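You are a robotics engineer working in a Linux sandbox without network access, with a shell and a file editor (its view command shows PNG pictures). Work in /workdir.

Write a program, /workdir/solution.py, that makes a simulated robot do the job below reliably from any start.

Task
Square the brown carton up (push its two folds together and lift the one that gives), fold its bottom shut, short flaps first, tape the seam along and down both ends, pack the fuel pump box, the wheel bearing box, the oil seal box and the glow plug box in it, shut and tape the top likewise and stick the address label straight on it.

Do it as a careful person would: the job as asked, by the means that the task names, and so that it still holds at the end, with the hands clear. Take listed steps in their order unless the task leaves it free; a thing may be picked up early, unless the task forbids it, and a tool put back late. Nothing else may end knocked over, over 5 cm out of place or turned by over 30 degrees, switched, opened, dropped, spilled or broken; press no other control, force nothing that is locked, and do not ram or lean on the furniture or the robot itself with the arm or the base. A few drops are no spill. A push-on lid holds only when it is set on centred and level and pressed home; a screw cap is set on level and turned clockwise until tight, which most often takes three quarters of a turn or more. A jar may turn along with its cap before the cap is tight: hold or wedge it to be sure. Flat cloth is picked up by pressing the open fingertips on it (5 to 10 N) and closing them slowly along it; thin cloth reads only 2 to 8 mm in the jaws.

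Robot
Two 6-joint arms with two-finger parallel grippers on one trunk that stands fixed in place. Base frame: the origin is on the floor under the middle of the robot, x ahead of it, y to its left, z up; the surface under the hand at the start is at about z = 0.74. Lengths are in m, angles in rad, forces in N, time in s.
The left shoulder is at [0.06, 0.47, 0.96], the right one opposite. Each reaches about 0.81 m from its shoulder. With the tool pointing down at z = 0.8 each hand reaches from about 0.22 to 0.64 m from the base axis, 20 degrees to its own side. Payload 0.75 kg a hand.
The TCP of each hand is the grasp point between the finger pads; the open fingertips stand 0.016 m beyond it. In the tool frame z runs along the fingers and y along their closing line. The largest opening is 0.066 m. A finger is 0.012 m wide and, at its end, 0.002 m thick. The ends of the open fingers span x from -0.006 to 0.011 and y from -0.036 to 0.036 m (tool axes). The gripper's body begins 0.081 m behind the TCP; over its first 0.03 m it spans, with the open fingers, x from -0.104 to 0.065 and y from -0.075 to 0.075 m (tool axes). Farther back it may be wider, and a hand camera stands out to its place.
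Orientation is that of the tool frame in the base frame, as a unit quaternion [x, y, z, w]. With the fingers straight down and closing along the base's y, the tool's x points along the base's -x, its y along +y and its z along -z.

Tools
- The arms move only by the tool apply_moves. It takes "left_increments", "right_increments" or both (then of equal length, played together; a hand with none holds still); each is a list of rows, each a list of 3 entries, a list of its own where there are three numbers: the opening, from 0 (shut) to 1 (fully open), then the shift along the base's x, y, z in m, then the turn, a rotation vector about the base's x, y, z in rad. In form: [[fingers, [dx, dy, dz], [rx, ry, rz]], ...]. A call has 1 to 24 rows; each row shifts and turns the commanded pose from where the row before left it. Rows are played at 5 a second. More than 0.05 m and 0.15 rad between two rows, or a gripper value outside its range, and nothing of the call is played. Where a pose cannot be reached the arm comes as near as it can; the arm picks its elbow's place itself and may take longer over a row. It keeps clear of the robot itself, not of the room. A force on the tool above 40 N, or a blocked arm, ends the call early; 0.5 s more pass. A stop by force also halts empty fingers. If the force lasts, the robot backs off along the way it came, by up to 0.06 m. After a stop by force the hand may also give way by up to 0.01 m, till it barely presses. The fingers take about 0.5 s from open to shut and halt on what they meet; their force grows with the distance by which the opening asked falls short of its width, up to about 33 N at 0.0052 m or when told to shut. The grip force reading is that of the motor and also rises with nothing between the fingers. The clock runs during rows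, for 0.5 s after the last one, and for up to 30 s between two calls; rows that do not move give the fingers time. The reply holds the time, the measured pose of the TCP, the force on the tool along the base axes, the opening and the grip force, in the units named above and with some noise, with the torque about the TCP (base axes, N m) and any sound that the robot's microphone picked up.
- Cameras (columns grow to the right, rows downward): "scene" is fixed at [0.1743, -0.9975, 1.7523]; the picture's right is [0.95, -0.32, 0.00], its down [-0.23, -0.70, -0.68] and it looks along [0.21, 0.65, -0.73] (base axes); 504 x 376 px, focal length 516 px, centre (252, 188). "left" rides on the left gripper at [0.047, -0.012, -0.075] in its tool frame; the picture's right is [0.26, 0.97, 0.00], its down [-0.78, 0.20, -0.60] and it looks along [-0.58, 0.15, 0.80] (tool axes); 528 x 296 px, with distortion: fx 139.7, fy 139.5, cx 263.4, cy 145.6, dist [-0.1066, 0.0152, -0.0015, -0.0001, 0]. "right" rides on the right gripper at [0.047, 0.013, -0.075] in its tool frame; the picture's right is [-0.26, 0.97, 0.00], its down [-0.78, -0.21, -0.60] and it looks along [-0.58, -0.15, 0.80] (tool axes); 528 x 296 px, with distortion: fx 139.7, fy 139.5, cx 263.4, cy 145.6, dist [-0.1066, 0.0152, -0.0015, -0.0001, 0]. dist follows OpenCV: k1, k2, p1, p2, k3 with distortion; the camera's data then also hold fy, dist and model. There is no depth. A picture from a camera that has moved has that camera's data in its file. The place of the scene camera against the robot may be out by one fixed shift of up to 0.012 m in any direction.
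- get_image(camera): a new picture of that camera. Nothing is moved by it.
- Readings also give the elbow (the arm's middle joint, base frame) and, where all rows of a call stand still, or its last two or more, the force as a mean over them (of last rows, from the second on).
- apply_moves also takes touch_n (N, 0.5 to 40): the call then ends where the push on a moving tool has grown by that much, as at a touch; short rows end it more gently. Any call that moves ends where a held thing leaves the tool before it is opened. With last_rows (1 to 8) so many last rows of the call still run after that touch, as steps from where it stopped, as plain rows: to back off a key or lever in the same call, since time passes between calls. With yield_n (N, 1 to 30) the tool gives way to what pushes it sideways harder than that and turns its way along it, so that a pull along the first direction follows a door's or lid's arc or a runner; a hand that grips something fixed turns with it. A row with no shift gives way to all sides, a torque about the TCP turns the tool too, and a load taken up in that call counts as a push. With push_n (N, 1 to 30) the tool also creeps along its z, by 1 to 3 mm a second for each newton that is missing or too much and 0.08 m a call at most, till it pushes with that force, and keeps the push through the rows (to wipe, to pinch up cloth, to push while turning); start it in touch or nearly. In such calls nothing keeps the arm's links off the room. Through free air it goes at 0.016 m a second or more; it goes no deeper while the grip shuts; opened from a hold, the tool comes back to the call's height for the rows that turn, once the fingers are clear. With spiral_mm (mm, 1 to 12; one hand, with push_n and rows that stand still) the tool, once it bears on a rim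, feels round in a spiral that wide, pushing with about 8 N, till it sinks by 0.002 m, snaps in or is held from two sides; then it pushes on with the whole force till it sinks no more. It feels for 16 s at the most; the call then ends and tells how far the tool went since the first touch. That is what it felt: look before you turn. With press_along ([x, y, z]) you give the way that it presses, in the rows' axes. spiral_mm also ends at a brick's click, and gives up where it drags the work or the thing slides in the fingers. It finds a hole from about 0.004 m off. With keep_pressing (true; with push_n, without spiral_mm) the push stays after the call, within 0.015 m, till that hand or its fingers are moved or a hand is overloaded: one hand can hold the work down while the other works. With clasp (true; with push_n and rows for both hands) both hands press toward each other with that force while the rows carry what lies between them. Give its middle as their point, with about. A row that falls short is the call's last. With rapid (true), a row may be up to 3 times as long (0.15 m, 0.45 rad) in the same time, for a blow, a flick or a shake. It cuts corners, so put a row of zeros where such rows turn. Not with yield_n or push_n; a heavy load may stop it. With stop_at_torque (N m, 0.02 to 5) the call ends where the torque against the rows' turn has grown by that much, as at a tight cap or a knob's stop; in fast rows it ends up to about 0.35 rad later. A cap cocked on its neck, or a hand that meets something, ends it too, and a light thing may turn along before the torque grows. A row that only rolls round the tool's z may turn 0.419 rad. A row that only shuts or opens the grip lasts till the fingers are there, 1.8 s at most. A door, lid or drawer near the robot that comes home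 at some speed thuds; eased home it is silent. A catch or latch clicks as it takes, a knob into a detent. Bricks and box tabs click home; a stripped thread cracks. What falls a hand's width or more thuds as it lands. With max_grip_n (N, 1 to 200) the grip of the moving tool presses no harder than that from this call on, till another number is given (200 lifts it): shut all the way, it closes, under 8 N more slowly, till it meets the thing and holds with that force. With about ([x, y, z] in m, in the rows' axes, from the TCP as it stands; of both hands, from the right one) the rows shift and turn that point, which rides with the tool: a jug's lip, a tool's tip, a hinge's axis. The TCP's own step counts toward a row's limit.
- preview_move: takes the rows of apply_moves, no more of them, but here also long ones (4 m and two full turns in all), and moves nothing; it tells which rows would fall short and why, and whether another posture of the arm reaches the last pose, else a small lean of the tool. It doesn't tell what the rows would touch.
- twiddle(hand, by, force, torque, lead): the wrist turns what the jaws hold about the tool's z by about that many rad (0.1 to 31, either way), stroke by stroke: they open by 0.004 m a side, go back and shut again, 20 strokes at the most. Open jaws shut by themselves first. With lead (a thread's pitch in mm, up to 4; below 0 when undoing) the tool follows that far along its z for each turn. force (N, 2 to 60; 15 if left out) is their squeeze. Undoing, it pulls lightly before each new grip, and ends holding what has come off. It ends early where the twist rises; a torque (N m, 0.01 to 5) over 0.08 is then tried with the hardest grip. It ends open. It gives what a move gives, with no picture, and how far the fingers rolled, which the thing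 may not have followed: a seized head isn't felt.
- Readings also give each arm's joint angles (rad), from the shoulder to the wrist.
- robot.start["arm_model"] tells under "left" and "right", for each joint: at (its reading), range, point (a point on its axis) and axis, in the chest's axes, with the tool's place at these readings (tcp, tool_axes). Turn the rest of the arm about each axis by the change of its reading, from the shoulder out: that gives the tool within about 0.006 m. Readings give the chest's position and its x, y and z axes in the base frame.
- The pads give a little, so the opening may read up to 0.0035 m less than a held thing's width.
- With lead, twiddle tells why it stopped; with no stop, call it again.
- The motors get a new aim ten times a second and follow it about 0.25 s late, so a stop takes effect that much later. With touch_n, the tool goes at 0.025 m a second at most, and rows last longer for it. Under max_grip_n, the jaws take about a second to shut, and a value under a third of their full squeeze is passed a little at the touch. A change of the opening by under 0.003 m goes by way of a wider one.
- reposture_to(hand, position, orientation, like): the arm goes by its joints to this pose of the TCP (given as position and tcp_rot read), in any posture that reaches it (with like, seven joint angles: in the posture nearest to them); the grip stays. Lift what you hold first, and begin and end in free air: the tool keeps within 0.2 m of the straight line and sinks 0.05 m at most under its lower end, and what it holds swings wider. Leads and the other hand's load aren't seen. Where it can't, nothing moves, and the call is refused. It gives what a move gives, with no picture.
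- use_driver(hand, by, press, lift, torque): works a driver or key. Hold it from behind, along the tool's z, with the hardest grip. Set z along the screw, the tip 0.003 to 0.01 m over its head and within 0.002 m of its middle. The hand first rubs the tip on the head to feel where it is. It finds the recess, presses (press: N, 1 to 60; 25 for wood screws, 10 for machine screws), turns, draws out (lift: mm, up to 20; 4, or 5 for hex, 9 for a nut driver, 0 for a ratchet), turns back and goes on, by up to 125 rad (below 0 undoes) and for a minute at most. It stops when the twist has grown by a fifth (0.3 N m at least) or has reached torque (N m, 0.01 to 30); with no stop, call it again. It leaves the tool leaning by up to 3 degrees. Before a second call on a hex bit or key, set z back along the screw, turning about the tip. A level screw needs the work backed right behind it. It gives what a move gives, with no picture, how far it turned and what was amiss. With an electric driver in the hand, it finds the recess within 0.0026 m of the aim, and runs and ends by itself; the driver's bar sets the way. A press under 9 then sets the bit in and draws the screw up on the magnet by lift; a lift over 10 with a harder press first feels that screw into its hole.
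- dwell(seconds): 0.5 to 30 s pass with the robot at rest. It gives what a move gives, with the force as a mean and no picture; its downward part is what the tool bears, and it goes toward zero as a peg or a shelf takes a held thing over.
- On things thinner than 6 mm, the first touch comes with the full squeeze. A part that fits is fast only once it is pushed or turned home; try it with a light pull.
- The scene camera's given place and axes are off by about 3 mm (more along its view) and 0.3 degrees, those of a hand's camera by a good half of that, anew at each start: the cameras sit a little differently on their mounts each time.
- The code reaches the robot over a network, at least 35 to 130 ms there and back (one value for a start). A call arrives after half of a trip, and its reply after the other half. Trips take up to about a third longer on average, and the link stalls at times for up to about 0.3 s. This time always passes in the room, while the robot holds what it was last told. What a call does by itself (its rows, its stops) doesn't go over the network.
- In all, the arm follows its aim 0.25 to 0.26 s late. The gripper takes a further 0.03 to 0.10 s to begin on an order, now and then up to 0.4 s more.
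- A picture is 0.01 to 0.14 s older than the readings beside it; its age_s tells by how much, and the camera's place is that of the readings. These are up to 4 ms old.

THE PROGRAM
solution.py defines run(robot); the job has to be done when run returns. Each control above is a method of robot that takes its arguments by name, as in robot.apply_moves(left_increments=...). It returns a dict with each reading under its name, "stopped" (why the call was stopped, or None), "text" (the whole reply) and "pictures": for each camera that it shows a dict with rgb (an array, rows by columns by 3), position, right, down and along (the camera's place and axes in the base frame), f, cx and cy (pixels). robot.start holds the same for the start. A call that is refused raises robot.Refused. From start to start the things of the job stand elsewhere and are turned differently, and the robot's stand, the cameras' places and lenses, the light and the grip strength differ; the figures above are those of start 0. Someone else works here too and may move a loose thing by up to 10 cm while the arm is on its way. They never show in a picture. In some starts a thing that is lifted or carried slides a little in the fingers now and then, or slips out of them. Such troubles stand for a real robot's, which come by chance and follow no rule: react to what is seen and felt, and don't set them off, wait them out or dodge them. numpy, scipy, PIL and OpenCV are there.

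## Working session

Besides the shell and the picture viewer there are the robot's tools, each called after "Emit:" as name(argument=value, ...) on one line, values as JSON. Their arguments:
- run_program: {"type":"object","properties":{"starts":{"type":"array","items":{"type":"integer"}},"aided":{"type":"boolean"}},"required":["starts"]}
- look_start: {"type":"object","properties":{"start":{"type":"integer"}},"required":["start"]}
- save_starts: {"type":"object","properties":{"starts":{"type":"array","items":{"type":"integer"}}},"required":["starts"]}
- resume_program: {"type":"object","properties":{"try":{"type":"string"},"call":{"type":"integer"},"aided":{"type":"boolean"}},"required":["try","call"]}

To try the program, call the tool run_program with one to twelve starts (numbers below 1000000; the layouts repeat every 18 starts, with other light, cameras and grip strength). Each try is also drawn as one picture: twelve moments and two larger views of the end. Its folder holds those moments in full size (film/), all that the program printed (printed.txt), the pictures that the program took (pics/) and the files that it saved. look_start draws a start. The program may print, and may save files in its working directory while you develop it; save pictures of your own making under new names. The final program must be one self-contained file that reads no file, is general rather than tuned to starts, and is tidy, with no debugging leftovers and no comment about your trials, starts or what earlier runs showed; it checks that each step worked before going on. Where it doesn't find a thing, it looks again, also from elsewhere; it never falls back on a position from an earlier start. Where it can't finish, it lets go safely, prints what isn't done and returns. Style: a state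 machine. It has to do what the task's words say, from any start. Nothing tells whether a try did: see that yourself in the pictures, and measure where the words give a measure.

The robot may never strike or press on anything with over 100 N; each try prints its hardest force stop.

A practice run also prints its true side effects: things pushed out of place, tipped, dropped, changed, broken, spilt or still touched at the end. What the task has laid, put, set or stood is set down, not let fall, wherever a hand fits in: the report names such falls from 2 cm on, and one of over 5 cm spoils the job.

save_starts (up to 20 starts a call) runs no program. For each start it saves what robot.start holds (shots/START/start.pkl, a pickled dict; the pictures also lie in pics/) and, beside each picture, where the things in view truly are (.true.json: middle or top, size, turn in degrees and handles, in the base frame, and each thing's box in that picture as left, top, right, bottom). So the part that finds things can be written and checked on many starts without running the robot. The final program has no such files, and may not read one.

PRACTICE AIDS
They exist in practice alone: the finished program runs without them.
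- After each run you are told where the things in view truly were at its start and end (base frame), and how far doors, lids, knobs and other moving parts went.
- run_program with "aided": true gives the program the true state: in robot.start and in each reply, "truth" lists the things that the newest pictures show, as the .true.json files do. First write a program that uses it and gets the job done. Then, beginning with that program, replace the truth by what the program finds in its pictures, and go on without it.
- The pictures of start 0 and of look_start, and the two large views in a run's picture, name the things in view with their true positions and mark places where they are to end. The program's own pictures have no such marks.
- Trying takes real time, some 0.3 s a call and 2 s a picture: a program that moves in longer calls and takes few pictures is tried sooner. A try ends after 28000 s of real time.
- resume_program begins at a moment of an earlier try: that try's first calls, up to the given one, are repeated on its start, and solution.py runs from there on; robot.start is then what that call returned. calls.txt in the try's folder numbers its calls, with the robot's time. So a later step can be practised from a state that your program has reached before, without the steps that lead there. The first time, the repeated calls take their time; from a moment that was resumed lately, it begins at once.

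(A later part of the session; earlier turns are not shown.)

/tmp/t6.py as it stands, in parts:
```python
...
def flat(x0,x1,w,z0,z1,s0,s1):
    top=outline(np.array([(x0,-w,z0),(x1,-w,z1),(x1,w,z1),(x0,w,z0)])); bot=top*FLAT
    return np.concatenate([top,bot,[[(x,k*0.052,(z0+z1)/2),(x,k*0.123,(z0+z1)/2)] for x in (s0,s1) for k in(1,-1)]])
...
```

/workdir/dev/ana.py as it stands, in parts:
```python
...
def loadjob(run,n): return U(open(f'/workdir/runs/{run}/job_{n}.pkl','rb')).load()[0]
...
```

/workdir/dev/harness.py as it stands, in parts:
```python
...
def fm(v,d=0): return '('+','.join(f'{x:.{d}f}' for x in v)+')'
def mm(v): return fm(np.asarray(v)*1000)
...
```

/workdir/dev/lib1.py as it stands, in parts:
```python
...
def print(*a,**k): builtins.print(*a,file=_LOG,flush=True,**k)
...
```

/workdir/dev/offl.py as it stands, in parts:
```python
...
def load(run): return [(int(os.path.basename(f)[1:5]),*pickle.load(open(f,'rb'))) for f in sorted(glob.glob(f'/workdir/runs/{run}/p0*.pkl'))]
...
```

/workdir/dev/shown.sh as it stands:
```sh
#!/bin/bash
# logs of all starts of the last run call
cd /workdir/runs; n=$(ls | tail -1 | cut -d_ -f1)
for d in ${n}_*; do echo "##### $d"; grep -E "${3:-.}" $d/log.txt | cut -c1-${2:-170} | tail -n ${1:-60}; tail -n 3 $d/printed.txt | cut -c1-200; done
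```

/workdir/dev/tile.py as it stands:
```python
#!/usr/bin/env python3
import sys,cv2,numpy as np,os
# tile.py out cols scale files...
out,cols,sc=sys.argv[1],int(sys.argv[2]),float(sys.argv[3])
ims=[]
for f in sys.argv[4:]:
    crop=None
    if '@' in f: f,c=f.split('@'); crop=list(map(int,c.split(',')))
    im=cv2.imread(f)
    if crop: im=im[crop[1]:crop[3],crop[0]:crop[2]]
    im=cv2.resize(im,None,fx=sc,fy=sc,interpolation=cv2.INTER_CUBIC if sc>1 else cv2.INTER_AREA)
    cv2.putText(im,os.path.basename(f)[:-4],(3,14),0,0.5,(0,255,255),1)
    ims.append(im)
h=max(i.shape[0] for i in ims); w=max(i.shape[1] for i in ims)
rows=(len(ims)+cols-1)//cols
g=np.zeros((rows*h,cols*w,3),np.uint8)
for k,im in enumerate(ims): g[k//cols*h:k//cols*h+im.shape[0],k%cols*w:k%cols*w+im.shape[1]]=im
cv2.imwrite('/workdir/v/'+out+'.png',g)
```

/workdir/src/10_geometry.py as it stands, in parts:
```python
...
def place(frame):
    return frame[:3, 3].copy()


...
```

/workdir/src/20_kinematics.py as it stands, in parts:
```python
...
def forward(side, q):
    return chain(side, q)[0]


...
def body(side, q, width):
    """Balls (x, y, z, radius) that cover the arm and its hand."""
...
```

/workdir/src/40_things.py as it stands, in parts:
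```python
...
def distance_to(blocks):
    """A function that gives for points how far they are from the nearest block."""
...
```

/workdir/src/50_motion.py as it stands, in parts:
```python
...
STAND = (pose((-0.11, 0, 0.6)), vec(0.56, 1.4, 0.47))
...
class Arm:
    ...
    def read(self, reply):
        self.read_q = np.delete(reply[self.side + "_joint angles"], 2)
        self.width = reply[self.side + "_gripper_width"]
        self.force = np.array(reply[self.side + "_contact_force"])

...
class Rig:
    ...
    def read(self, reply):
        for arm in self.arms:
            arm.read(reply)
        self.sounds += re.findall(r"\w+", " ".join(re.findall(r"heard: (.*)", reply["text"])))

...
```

```bash
cd /workdir; dev/shown.sh 60 160 "follow|TROUBLE|TRUTH|===|REFUSED|NOTE"; grep -E "^ +(move|settle|fingers|press|let_up|shift)" runs/062_start4/log.txt | cut -c1-120
```

```text
##### 062_start12
=== lay_out at call 31 t=46 cpu=15
=== take_flap at call 45 t=77 cpu=18
      NOTE #55 right hand out of reach, approached as far as the arm can: row 3 (row 3: the arm would meet the robot's body; short by 0.016 m and 0.0 rad)
TROUBLE take_flap a move was cut short: out of reach
   TRUTH trouble #58 o(435,-210,746) az-106 w(-0.96,0.28,-0.00) th2 U(0,0,0,0) L(0,0,0,0)
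##### 062_start4
=== lay_out at call 31 t=50 cpu=16
=== take_flap at call 31 t=50 cpu=17
=== lift at call 63 t=107 cpu=18
=== square_up at call 66 t=119 cpu=18
  follow #77 o(412,-201,956) az-133 w(-0.48,0.44,0.76) th6 U(-0,-0,-4,1) L(0,0,-0,-0) | q0.53 e(-1,-1,-2) r(1,-0,-0) th+1 U(0,0,1,-1)
  follow #93 o(470,-215,951) az-136 w(-0.47,0.52,0.71) th88 U(-1,-0,-4,1) L(0,0,-0,-0) | q0.55 e(-2,-0,-2) r(0,-1,0) th+0 U(1,0,-2,-1)
=== stand_up at call 97 t=162 cpu=19
  follow #101 o(403,-230,952) az151 w(0.03,0.04,1.00) th88 U(-1,-0,-6,1) L(1,0,-0,-0) | q0.53 e(-3,-0,-1) r(0,-0,0) th+0 U(1,0,-1,-1)
  follow #105 o(409,-225,882) az150 w(0.02,0.02,1.00) th88 U(-1,-0,-6,1) L(1,0,-0,-0) | q0.52 e(-3,-1,-1) r(-0,0,0) th+0 U(1,0,-1,-1)
  follow #114 o(413,-222,866) az151 w(-0.00,-0.00,1.00) th88 U(-1,-0,-6,1) L(1,0,-1,-0) | q0.50 e(-4,-2,0) r(-0,0,1) th-0 U(1,0,1,-1)
=== fold_short at call 114 t=177 cpu=21
  follow #124 o(407,-220,866) az151 w(0.00,-0.00,1.00) th87 U(-1,-0,-6,66) L(0,0,0,-0) | q0.57 e(-3,-2,0) r(-0,-0,-0) th-0 U(1,2,0,-1)
  follow #139 o(404,-218,866) az152 w(0.00,-0.00,1.00) th88 U(-1,66,-6,66) L(0,0,0,-0) | q0.58 e(-3,-1,0) r(-0,-0,0) th-0 U(1,1,1,-1)
=== fold_long at call 139 t=219 cpu=22
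  follow #162 o(382,-261,866) az164 w(-0.00,0.00,1.00) th88 U(1,66,-6,66) L(-1,0,2,-0) | q0.27 e(18,51,0) r(0,0,-14) th+1 U(90,22,-0,24)
=== shut at call 162 t=252 cpu=22
  follow #176 o(388,-270,866) az176 w(0.00,0.00,1.00) th88 U(1,66,-2,66) L(-1,0,1,-0) | q0.28 e(12,68,0) r(0,-0,-24) th+3 U(88,24,92,25)
=== take_gun at call 176 t=273 cpu=23
##### 062_start9
=== lay_out at call 31 t=45 cpu=16
=== take_flap at call 45 t=75 cpu=19
=== lift at call 80 t=119 cpu=20
=== square_up at call 85 t=134 cpu=20
  follow #96 o(410,-202,965) az-134 w(-0.52,0.48,0.71) th6 U(0,-0,-5,0) L(1,1,-1,-1) | q0.45 e(-0,0,1) r(0,-0,0) th+1 U(-0,0,0,0)
  follow #109 o(465,-209,962) az-135 w(-0.52,0.51,0.69) th89 U(-1,-0,-7,0) L(1,1,-1,-1) | q0.55 e(2,4,-0) r(0,-0,1) th-0 U(1,0,-1,0)
=== stand_up at call 113 t=175 cpu=22
  follow #117 o(364,-205,949) az150 w(0.03,0.03,1.00) th88 U(-1,-0,-8,0) L(1,1,-1,-1) | q0.53 e(2,3,1) r(-0,-0,0) th+1 U(1,0,-2,0)
  follow #121 o(371,-208,880) az151 w(0.00,0.01,1.00) th88 U(-1,-0,-9,0) L(1,1,-1,-1) | q0.52 e(1,2,1) r(-0,0,0) th+0 U(1,0,-0,0)
  follow #128 o(371,-204,866) az151 w(-0.00,-0.00,1.00) th88 U(-1,-0,-8,0) L(1,1,-1,-1) | q0.50 e(2,0,0) r(-0,0,0) th+0 U(1,0,1,0)
=== fold_short at call 128 t=186 cpu=23
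  follow #139 o(365,-201,866) az151 w(-0.00,0.00,1.00) th87 U(-1,-0,-8,64) L(1,1,-0,-1) | q0.55 e(2,0,0) r(0,0,0) th+0 U(1,-1,0,0)
  follow #152 o(368,-201,866) az151 w(0.00,0.00,1.00) th88 U(-1,66,-8,64) L(1,1,0,-1) | q0.58 e(2,0,0) r(0,-0,1) th+0 U(-0,2,0,-0)
=== fold_long at call 152 t=230 cpu=24
  follow #178 o(346,-246,866) az162 w(0.00,0.00,1.00) th88 U(3,66,-8,72) L(-1,1,2,-1) | q0.27 e(20,47,0) r(0,-0,-11) th-1 U(87,24,-1,18)
=== shut at call 178 t=271 cpu=25
  follow #191 o(348,-266,866) az175 w(0.00,-0.00,1.00) th89 U(3,66,1,64) L(-1,1,2,-1) | q0.24 e(21,65,0) r(-0,-0,-24) th-2 U(86,24,88,26)
=== take_gun at call 191 t=291 cpu=26
    move:288 #143 r (386,-250,933) e(1,0,-2) r(-0,0,0) F(-0,-0,1) w20.0 lee0.40
    settle:289 #147 r (385,-249,936) e(0,1,1) r(0,-0,-0) F(1,0,-1) w20.0 lee0.40
    fingers:290 #148 r (387,-248,941) e(2,2,6) r(1,-1,-0) F(-1,0,4) w64.8 lee0.40
    move:295 #149 r (387,-248,933) e(3,2,6) r(1,-1,-0) F(-1,-0,11) w57.2 lee0.40
    move:295 #150 r (387,-248,926) e(3,2,7) r(1,-1,-0) F(-2,0,14) w52.0 lee0.39
    move:295 #151 r (389,-246,922) e(4,4,12) r(1,-2,-0) F(-3,-1,18) w48.2 lee0.39
    move:295 #152 r (389,-245,918) e(5,5,15) r(1,-2,-0) F(-4,-0,22) w45.6 lee0.39
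    settle:296 #154 r (384,-251,903) e(-1,-1,0) r(0,-0,-1) F(-1,-0,7) w38.0 lee0.40
    move:297 #155 l (407,-127,974) e(40,21,10) r(-0,-1,4) F(-2,17,6) w0.0 lee0.45
    fingers:298 #156 r (387,-250,908) e(2,-1,5) r(1,-1,-1) F(0,-0,1) w12.8 lee0.40
    shift:299 #157 r (386,-250,1031) e(2,0,-1) r(0,-0,-0) F(1,-0,-1) w12.8 lee0.40
    move:300 #158 l (362,-161,932) e(2,-0,3) r(-0,-0,0) F(0,1,1) w0.0 lee0.38
    press:301 #159 l (359,-158,906) e(-1,3,-22) r(2,0,-0) F(-0,1,1) w0.0 lee0.35
    move:315 #166 r (418,-253,929) e(-1,-0,-4) r(0,0,-0) F(-1,-1,0) w0.0 lee0.67
    press:316 #167 r (415,-254,924) e(-4,-1,-9) r(-0,1,0) F(0,0,0) w0.0 lee0.67
    let_up:320 #169 l (358,-161,930) e(-2,-0,-6) r(1,0,-0) F(-0,-1,-2) w0.0 lee0.38
    move:322 #170 l (349,-158,933) e(17,8,2) r(-0,-1,1) F(1,6,6) w58.0 lee0.41
    press:323 #171 l (342,-155,900) e(10,11,-31) r(3,1,1) F(2,4,2) w58.2 lee0.37
    let_up:324 #173 r (419,-254,1052) e(-0,-1,-1) r(-0,0,0) F(0,-0,-1) w0.0 lee0.70
```

```bash
cd /workdir; tail -n 14 runs/062_start12/calls.txt | cut -c1-140; tail -n 4 runs/062_start12/log.txt | cut -c1-200; cat > /tmp/a.py <<'E'
exec(open('/workdir/dev/ana.py').read())
job=loadjob('062_start12',45); print(job.flat.x)
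for n in (56,57,58):
    c,pic,tr,rd=pickle.load(open(f'/workdir/runs/062_start12/p{n:04d}.pkl','rb'))
q=np.delete(rd['right_joint angles'],2); b=body('right',q,0.03); d=distance_to([STAND])(b[:,:3])-b[:,3]
print(fm(q,2),mm(place(forward('right',q))),np.argsort(d)[:4],mm(np.sort(d)[:4]),mm(b[np.argmin(d)]))
E
python3 /tmp/a.py; python3 dev/tile.py out 2 1.3 $(ls runs/062_start12/pics/*scene.png | tail -1) $(ls runs/062_start12/pics/*left.png | tail -1)
```

```text
45 77.0 s get_image
46 81.3 s apply_moves
47 83.7 s apply_moves
48 85.1 s apply_moves
49 86.2 s reposture_to
50 87.0 s apply_moves
51 88.2 s apply_moves
52 88.3 s get_image
53 88.5 s get_image
54 88.6 s get_image
55 90.3 s apply_moves
56 90.4 s get_image
57 90.5 s get_image
58 90.6 s get_image
TROUBLE take_flap a move was cut short: out of reach
 #55 l (410,-56,809) e(0,0,0) r(0,0,0) F(0,-1,1) w66.1 lee0.33
 #55 r (305,-190,818) e(0,0,0) r(0,0,0) F(-1,1,1) w30.1 lee0.54
   TRUTH trouble #58 o(435,-210,746) az-106 w(-0.96,0.28,-0.00) th2 U(0,0,0,0) L(0,0,0,0)
[ 4.37287872e-01 -2.06310891e-01  2.53751525e+02]
(1.14,0.27,2.45,1.15,-0.52,1.53) (296,-175,817) [16 17 23 29] (-2,25,33,38) (193,-193,852,30)
```

View /workdir/v/out.png

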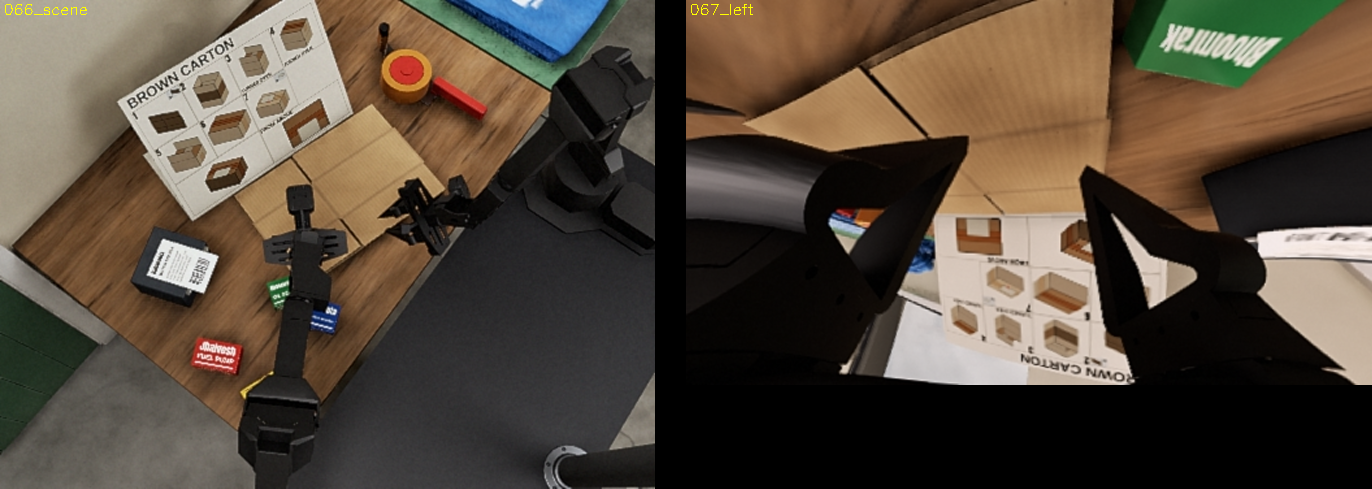

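```bash
cd /workdir; wc -l src/*.py; cat src/10_geometry.py src/20_kinematics.py
```

```text
  110 src/10_geometry.py
   82 src/20_kinematics.py
  242 src/30_vision.py
  306 src/40_things.py
  294 src/50_motion.py
  376 src/60_job.py
 1410 total
"""Sets up, packs, tapes and labels a carton with two arms.

The program is a state machine (class Job, at the end). It rests on three layers: a model
of the arms, a fit of simple shapes to the edges in the pictures, and moves that make up
for the arms' sag and friction. Lengths are in m, forces in N, and named angles in degrees.
"""
import re
from functools import lru_cache
from itertools import product

import cv2
import numpy as np
from scipy.spatial.transform import Rotation

# ---------------------------------------------------------------- geometry

X, Y, Z = np.eye(3)
FLAT = np.array([1.0, 1.0, 0.0])
rad, deg, norm, inv = np.radians, np.degrees, np.linalg.norm, np.linalg.inv


def vec(*values):
    return np.array(values, float)


def unit(v):
    return np.asarray(v, float) / norm(v)


def wrap(angle, period=360.0):
    return (angle + period / 2) % period - period / 2


def heading(angle):
    return vec(np.cos(rad(angle)), np.sin(rad(angle)), 0)


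def azimuth(v):
    return deg(np.arctan2(v[1], v[0]))


def spin(rotvec):
    return cv2.Rodrigues(np.asarray(rotvec, float))[0]


def rotvec(matrix):
    return Rotation.from_matrix(matrix).as_rotvec()


def yawed(angle):
    return spin(Z * rad(angle))


def pose(place=(0, 0, 0), axes=np.eye(3)):
    matrix = np.eye(4)
    matrix[:3, :3], matrix[:3, 3] = axes, place
    return matrix


def place(frame):
    return frame[:3, 3].copy()


def axes(frame):
    return frame[:3, :3].copy()


def shifted(frame, shift):
    return pose(place(frame) + shift, axes(frame))


def turned(frame, turn, centre):
    """The frame after a turn (a matrix) about a point."""
    return pose(centre + turn @ (place(frame) - centre), turn @ axes(frame))


def apply(frame, points):
    return np.asarray(points, float) @ frame[:3, :3].T + frame[:3, 3]


def difference(start, end):
    """Shift and rotation vector that lead from one frame to another."""
    return place(end) - place(start), rotvec(axes(end) @ axes(start).T)


def between(start, end, step, turn):
    """Evenly spaced frames that lead to the end, the start left out."""
    shift, swing = difference(start, end)
    count = int(np.ceil(max(norm(shift) / step, norm(swing) / turn, 1e-9)))
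    return [pose(place(start) + shift * k / count, spin(swing * k / count) @ axes(start))
            for k in range(1, count + 1)]


def pointing(fingers, closing):
    """Tool axes from the direction of the fingers and, roughly, their closing line."""
    z = unit(fingers)
    y = unit(closing - z * (closing @ z))
    return np.column_stack([np.cross(y, z), y, z])


def leaning(toward, tilt, roll=0.0):
    """Tool axes with the fingers swung out of the vertical toward an azimuth."""
    return yawed(toward) @ spin(-Y * rad(tilt)) @ np.diag([-1.0, 1, -1]) @ yawed(roll)


def facing(tool, camera_side):
    """The same grip, rolled by half a turn if that brings the camera to the given side."""
    return tool if tool[:, 0] @ camera_side > 0 else tool @ yawed(180)


# ---------------------------------------------------------------- the arms' model

SIDES = {"left": -1.0, "right": 1.0}
SHOULDERS = {"left": vec(0.06, 0.47, 0.96), "right": vec(0.06, -0.47, 0.96)}
UPPER_ARM, CRANK, FOREARM, HAND = np.hypot(0.3, 0.06), np.arctan2(0.06, 0.3), 0.3, 0.2
LIMITS = np.array([[-3.054, -1.815, 0.035, -3.054, -1.832, -3.054],
                   [3.054, 1.221, 3.106, 3.054, 2.199, 3.054]])
OPENING, FINGERTIP = 0.066, 0.016
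BULK = 30                                            # so many of an arm's balls come before its fingers


def chain(side, q):
    """The tool's frame, with a point on each joint's axis and that axis."""
    sign, frame, points, lines = SIDES[side], np.eye(3), [SHOULDERS[side]] * 2, []
    for joint, line in enumerate((Z * sign, Y, Y, Z * sign, Y, Z * sign)):
        lines.append(frame @ line)
        frame = frame @ spin(line * q[joint])
        if joint == 1:
            points.append(points[0] + frame @ vec(0.06, 0, 0.3))
        elif joint == 2:
            points += [points[2] + frame[:, 2] * FOREARM] * 3
    return pose(points[3] + frame[:, 2] * HAND, frame), np.array(points), np.array(lines)


def forward(side, q):
    return chain(side, q)[0]


def postures(side, tool):
    """The joint angles that give a tool frame, limits aside: none, or one for each wrist."""
    sign, wrist = SIDES[side], place(tool) - tool[:3, 2] * HAND - SHOULDERS[side]
    cosine = (wrist @ wrist - UPPER_ARM ** 2 - FOREARM ** 2) / (2 * UPPER_ARM * FOREARM)
    if abs(cosine) > 1:
        return []
    swing, bend = np.arctan2(wrist[1], wrist[0]), np.arccos(cosine)
    lean = (np.arctan2(norm(wrist[:2]), wrist[2])
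            - np.arctan2(FOREARM * np.sin(bend), UPPER_ARM + FOREARM * cosine))
    m = (spin(Z * swing) @ spin(Y * (lean + bend))).T @ axes(tool)
    return [vec(sign * swing, lean - CRANK, bend + CRANK, sign * np.arctan2(k * m[1, 2], k * m[0, 2]),
                k * np.arccos(np.clip(m[2, 2], -1, 1)), sign * np.arctan2(k * m[2, 1], -k * m[2, 0]))
            for k in (1, -1)]


def posture_near(side, tool, q):
    found = [q + wrap(other - q, 2 * np.pi) for other in postures(side, tool)]
    return min(found, key=lambda other: np.abs(other - q).sum(), default=None)


def leeway(q):
    """How far a posture is from the joint limits and from a straight wrist or elbow."""
    return min((q - LIMITS[0]).min(), (LIMITS[1] - q).min(), abs(q[4]), q[2] - CRANK)


def leeway_along(side, q, frames):
    """The least leeway on straight moves through the frames; below 0 where they fail."""
    least, last = leeway(q), forward(side, q)
    for frame in frames:
        for step in between(last, frame, 0.03, 0.1):
            q = posture_near(side, step, q)
            if q is None or least < 0:
                return -1.0
            least = min(least, leeway(q))
        last = frame
    return least


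def body(side, q, width):
    """Balls (x, y, z, radius) that cover the arm and its hand."""
    tool, points, _ = chain(side, q)
    balls = [(0, y, -0.096, 0.03) for y in np.linspace(-0.055, 0.055, 5)]
    balls += [(0.05, 0, -0.085, 0.025), (-0.045, 0, -0.12, 0.028), (-0.085, 0, -0.125, 0.033),
              (0, 0, -0.14, 0.038), (0, 0, -0.2, 0.045)]
    balls += [(k * 0.014, j * (width / 2 + 0.022), -0.07, 0.016) for k in (1, -1) for j in (1, -1)]
    for z, radius in ((0.011, 0.005), (0.002, 0.007), (-0.01, 0.009), (-0.025, 0.012),
                      (-0.043, 0.016), (-0.065, 0.02)):
        balls += [(0, k * (width / 2 + radius * 0.8), z, radius) for k in (1, -1)]
    balls = np.array(balls)
    balls[:, :3] = apply(tool, balls[:, :3])
    links = np.vstack([np.linspace(points[1], points[2], 8), np.linspace(points[2], points[3], 8)])
    return np.vstack([np.column_stack([links, np.full(len(links), 0.04)]), balls])
```

```bash
cd /workdir; cat src/50_motion.py
```

```text
# ---------------------------------------------------------------- moving

STIFFNESS = vec(115, 240, 240, 75, 150, 30)          # N m / rad
FRICTION = rad(vec(0.27, 0.62, 0.45, 0.22, 0.25, 0.25))
UNBORNE = (4.9, 4.0, 3.0)                            # weight that sags elbow, wrist and tool
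STAND = (pose((-0.11, 0, 0.6)), vec(0.56, 1.4, 0.47))


class Trouble(Exception):
    """A step did not work."""


class Arm:
    """One arm, in true coordinates: its readings corrected by the calibration."""

    def __init__(self, rig, side):
        self.rig, self.side = rig, side
        self.offsets = Unknown(np.zeros(6), rad(vec(1.2, 0.6, 0.6, 2.5, 1.8, 1.8)))
        self.trend, self.trim, self.friction = np.zeros(6), np.zeros(6), FRICTION
        self.grip = 1.0
        self.cargo = np.zeros((0, 4))                # balls that cover what is held, tool axes
        self.loads = {}                              # name: (force on the hand, point in tool axes)

    def read(self, reply):
        self.read_q = np.delete(reply[self.side + "_joint angles"], 2)
        self.width = reply[self.side + "_gripper_width"]
        self.force = np.array(reply[self.side + "_contact_force"])

    def rest(self):
        """Takes the place where the arm is as its aim."""
        self.aim_q, self.command = self.q, forward(self.side, self.read_q)

    @property
    def q(self):
        return self.read_q + self.offsets.x

    @property
    def frame(self):
        return forward(self.side, self.q)

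    @property
    def aim(self):
        return forward(self.side, self.aim_q)

    def take(self, points, radius):
        """Notes that the hand now carries something that balls round these points cover."""
        self.cargo = np.column_stack([apply(inv(self.frame), points), np.full(len(points), radius)])

    def release(self, opening):
        self.cargo, self.loads = self.cargo[:0], {}
        self.fingers(opening)

    def balls(self, q):
        held = np.column_stack([apply(forward(self.side, q), self.cargo[:, :3]), self.cargo[:, 3]])
        return np.vstack([body(self.side, q, self.width), held])

    def order(self, q):
        """The command under which the soft joints come to rest at these angles."""
        self.trend = np.clip(self.trend + (q - self.aim_q) / rad(0.25), -1, 1)
        self.aim_q = q
        tool, points, lines = chain(self.side, q)
        forces = [(-Z * weight, point, joints)
                  for weight, point, joints in zip(UNBORNE, (points[2], points[3], place(tool)), (2, 3, 6))]
        forces += [(force, apply(tool, point), 6) for force, point in self.loads.values()]
        torque = sum((lines * np.cross(point - points, force)).sum(1) * (np.arange(6) < joints)
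                     for force, point, joints in forces)
        return forward(self.side, q - self.offsets.x - torque / STIFFNESS + self.friction * self.trend + self.trim)

    def move(self, *frames, speed=0.1):
        self.rig.move({self: frames}, speed)

    def shift(self, shift, speed=0.1):
        self.move(shifted(self.aim, shift), speed=speed)

    def fingers(self, opening):
        self.grip = opening
        self.rig.play({self: [self.aim_q] * 2})

    def settle(self, along=None, tolerance=0.0012):
        """Trims the command till the arm is where it is meant to be, or so along one free direction."""
        for _ in range(4):
            shift, swing = difference(self.frame, self.aim)
            if along is not None:
                shift, swing = along * (shift @ along), np.zeros(3)
            if norm(shift) < tolerance and norm(swing) < 0.015:
                return
            _, points, lines = chain(self.side, self.q)
            rates = np.vstack([np.cross(lines, place(self.frame) - points).T, lines.T * 0.1])
            error = np.linalg.solve(rates.T @ rates + 1e-4 * np.eye(6), rates.T @ np.r_[shift, swing * 0.1])
            error = np.clip(0.85 * error, -0.02, 0.02)
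            self.trend = np.where(error * self.trend < -rad(0.12), -self.trend * 0.6, self.trend)
            friction = np.clip(self.friction + 0.4 * error * self.trend, 0.5 * FRICTION, 1.6 * FRICTION)
            self.trim += error - (friction - self.friction) * self.trend
            self.friction = friction
            self.rig.play({self: [self.aim_q]})

    def feel(self, direction, limit, force=4.0, step=0.003):
        """Steps on till something pushes back; tells whether it did."""
        self.shift(direction * step)
        free = min(-self.force @ direction, 3.0)
        for _ in range(int(limit / step)):
            if -self.force @ direction > free + force:
                return True
            self.shift(direction * step)
        return False

    def touch(self, direction, limit, what, force=4.0):
        if not self.feel(direction, limit, force):
            raise Trouble(f"the {self.side} hand did not meet {what}")

    def press(self, force, point=Z * FINGERTIP):
        """From now on the hand pushes with this force where it is aimed."""
        before = self.loads.get("press", (np.zeros(3),))[0]
        frames = []
        for push in np.linspace(before, -np.asarray(force, float), 4)[1:]:
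            self.loads["press"] = (push, point)
            frames.append(self.order(self.aim_q))
        self.rig.send({self: frames})

    def let_up(self, shift):
        """Ends a push and moves away."""
        if "press" in self.loads:
            self.press(np.zeros(3))
        self.shift(shift)

    def posture_for(self, frames, wrist=0):
        """The best posture in which to begin straight moves through the frames, and its merit.

        wrist: the side to which the wrist has to bend, if that matters; a load keeps it on its side."""
        wrist = wrist or self.aim_q[4] * len(self.cargo)

        def merit(q):
            flip = q[4] * self.aim_q[4] < 0
            room = leeway_along(self.side, q, frames[1:]) if q[4] * wrist >= 0 else -1
            return room if room < 0.03 else 1 + min(room, 0.3) - 0.01 * np.abs(q - self.aim_q).sum() - 0.05 * flip

        return max(((q, merit(q)) for q in postures(self.side, frames[0])), key=lambda c: c[1], default=(None, -1))

    def gap_to_stand(self, frame):
        balls = body(self.side, posture_near(self.side, frame, self.aim_q), self.grip * OPENING)
        return (distance_to([STAND])(balls[:, :3]) - balls[:, 3]).min()

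    def choose(self, plans):
        """Of several lists of frames, the one that the arm reaches best with room round its hand."""
        gaps = self.surroundings()

        def merit(frames):
            q, merit = self.posture_for(frames)
            if merit < 1:
                return merit - 9
            gap = min(gaps(posture_near(self.side, frame, q))[0][:BULK].min() for frame in frames)
            return merit + 20 * min(gap, 0.02)

        return max(plans, key=merit)

    def travel(self, *frames, wrist=0):
        """Goes round all obstacles to the first frame, ready to pass through the others."""
        goal, merit = self.posture_for(frames, wrist)
        if merit < 0.03:
            raise Trouble(f"the {self.side} arm does not reach {place(frames[0]).round(2)}")
        self.trim, self.friction = np.zeros(6), FRICTION
        pace = 0.6 if len(self.cargo) else 1.0
        for q in self.route(self.aim_q, goal):
            shift = norm(place(forward(self.side, q)) - place(self.aim))
            count = int(max(shift / 0.035, np.abs(q - self.aim_q).max() / 0.11) / pace) + 2
            line = np.linspace(self.aim_q, q, count)
            while len(line) > 1:
                bent = np.abs(line[:, 4]) > 0.13                 # a straight wrist is passed by the joints
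                if bent[0] and bent[1]:
                    count = np.cumprod(bent).sum()
                    self.rig.play({self: line[1:count]})
                else:
                    count = min(np.cumprod(~bent[1:]).sum() + 2, 10, len(line))
                    self.reposture(line[count - 1])
                line = line[count - 1:]

    def reposture(self, q):
        self.command = self.order(q)
        try:
            self.rig.read(self.rig.robot.reposture_to(
                hand=self.side, position=place(self.command).tolist(),
                orientation=Rotation.from_matrix(axes(self.command)).as_quat().tolist(),
                like=np.insert(q - self.offsets.x, 2, 0).tolist()))
        except self.rig.robot.Refused as refusal:
            self.rest()
            raise Trouble(f"the {self.side} arm cannot change its posture: {refusal}") from refusal

    def surroundings(self):
        """A function that gives, for a posture, the gap round each ball of the arm."""
        distance = distance_to([STAND] + self.rig.obstacles())
        other = self.rig.left if self is self.rig.right else self.rig.right
        theirs = other.balls(other.q)

        def gaps(q):
            places, radii = np.hsplit(self.balls(q), [3])
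            arm = (norm(places[:, None] - theirs[:, :3], axis=2) - theirs[:, 3]).min(1) - 0.01
            return np.min([distance(places), arm, places[:, 2] - BENCH], 0) - radii[:, 0], places

        return gaps

    def route(self, start, goal):
        """Postures between which straight moves of the joints keep clear of everything."""
        gaps = self.surroundings()
        ends = [gaps(start), gaps(goal)]

        def clear(q):
            gap, places = gaps(q)
            needed = np.min([np.minimum(g.min() + 0.2 * norm(places - p, axis=1), g + 0.02) for g, p in ends], 0)
            return (gap > np.minimum(needed, 0.035) - 0.004).all()

        def joined(a, b):
            line = np.linspace(a, b, int((np.abs(b - a) * vec(50, 50, 40, 15, 20, 12)).max()) + 3)
            return all(clear(q) for q in line[np.argsort(np.arange(len(line)) % 6, kind="stable")])

        def length(*path):
            return norm(np.diff(path, axis=0) * vec(3, 3, 2, 1, 1, 0.6), axis=1).sum()

        if joined(start, goal):
            return [goal]
        random, pools = np.random.default_rng(0), ([start], [goal])
        for spread in (0.15, 0.25, 0.35, 0.5, 0.7, 0.9):
            for pool, a, b in zip(pools, (start, goal), (goal, start)):
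                for _ in range(40):
                    q = a + (b - a) * random.random() ** 2 * 0.7
                    q += (random.normal(size=6) * vec(0.7, 0.7, 0.7, 1, 1, 1) - vec(0, 0.6, 0.3, 0, 0, 0)) * spread
                    if leeway(q) > 0.13 and q[4] * a[4] > 0 and joined(a, q):
                        pool.append(q)
            pairs = sorted(((a, b) for a in pools[0] for b in pools[1]), key=lambda p: length(start, *p, goal))
            for a, b in pairs[:150]:
                if joined(a, b):
                    return [q for q in (a, b) if q is not start and q is not goal] + [goal]
        raise Trouble(f"no free way for the {self.side} arm")


class Rig:
    """The robot: two arms and three cameras."""

    def __init__(self, robot, obstacles):
        self.robot, self.obstacles = robot, obstacles
        self.left, self.right = self.arms = Arm(self, "left"), Arm(self, "right")
        self.mounts = {"scene": Unknown(np.zeros(6), vec(0.007, 0.007, 0.008, 0.005, 0.005, 0.005)),
                       "left": Unknown(np.zeros(6), vec(0.0012, 0.0012, 0.002, 0.003, 0.003, 0.003)),
                       "right": Unknown(np.zeros(6), vec(0.0012, 0.0012, 0.002, 0.003, 0.003, 0.003))}
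        self.sounds = []
        self.read(robot.start)
        for arm in self.arms:
            arm.rest()

    def read(self, reply):
        for arm in self.arms:
            arm.read(reply)
        self.sounds += re.findall(r"\w+", " ".join(re.findall(r"heard: (.*)", reply["text"])))

    def shot(self, camera, picture=None):
        picture = picture or self.robot.get_image(camera=camera)["pictures"][camera]
        balls = np.vstack([body(arm.side, arm.q, arm.width) for arm in self.arms])
        return Shot(picture, self.mounts[camera], balls, getattr(self, camera, None))

    def move(self, paths, speed=0.1):
        """Straight moves through frames; the hands pass their frames in step."""
        joints = {arm: [arm.aim_q] for arm in paths}
        for frames in zip(*paths.values()):
            lasts = [forward(arm.side, joints[arm][-1]) for arm in paths]
            count = max(len(between(a, b, speed / 5, min(speed, 0.12))) for a, b in zip(lasts, frames))
            for arm, last, frame in zip(paths, lasts, frames):
                shift, swing = difference(last, frame)
                for share in np.arange(1, count + 1) / count:
                    step = pose(place(last) + shift * share, spin(swing * share) @ axes(last))
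                    q = posture_near(arm.side, step, joints[arm][-1])
                    if q is None or (q < LIMITS[0]).any() or (q > LIMITS[1]).any():
                        raise Trouble(f"the {arm.side} arm does not reach {place(step).round(2)}")
                    joints[arm].append(q)
        self.play({arm: line[1:] for arm, line in joints.items()})

    def play(self, joints):
        self.send({arm: [arm.order(q) for q in line] for arm, line in joints.items()})

    def send(self, commands):
        rows = {arm.side + "_increments": [] for arm in commands}
        for frames in zip(*commands.values()):
            steps = [difference(arm.command, frame) for arm, frame in zip(commands, frames)]
            count = int(max(max(norm(shift) / 0.049, norm(swing) / 0.148) for shift, swing in steps)) + 1
            for arm, frame, (shift, swing), line in zip(commands, frames, steps, rows.values()):
                line += [[float(arm.grip), (shift / count).tolist(), (swing / count).tolist()]] * count
                arm.command = frame
        for first in range(0, len(line), 24):
            reply = self.robot.apply_moves(**{name: line[first:first + 24] for name, line in rows.items()})
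            self.read(reply)
            if reply["stopped"] or "out of reach" in reply["text"]:
                for arm in commands:
                    arm.rest()
                raise Trouble(f"a move was cut short: {reply['stopped'] or 'out of reach'}")
```

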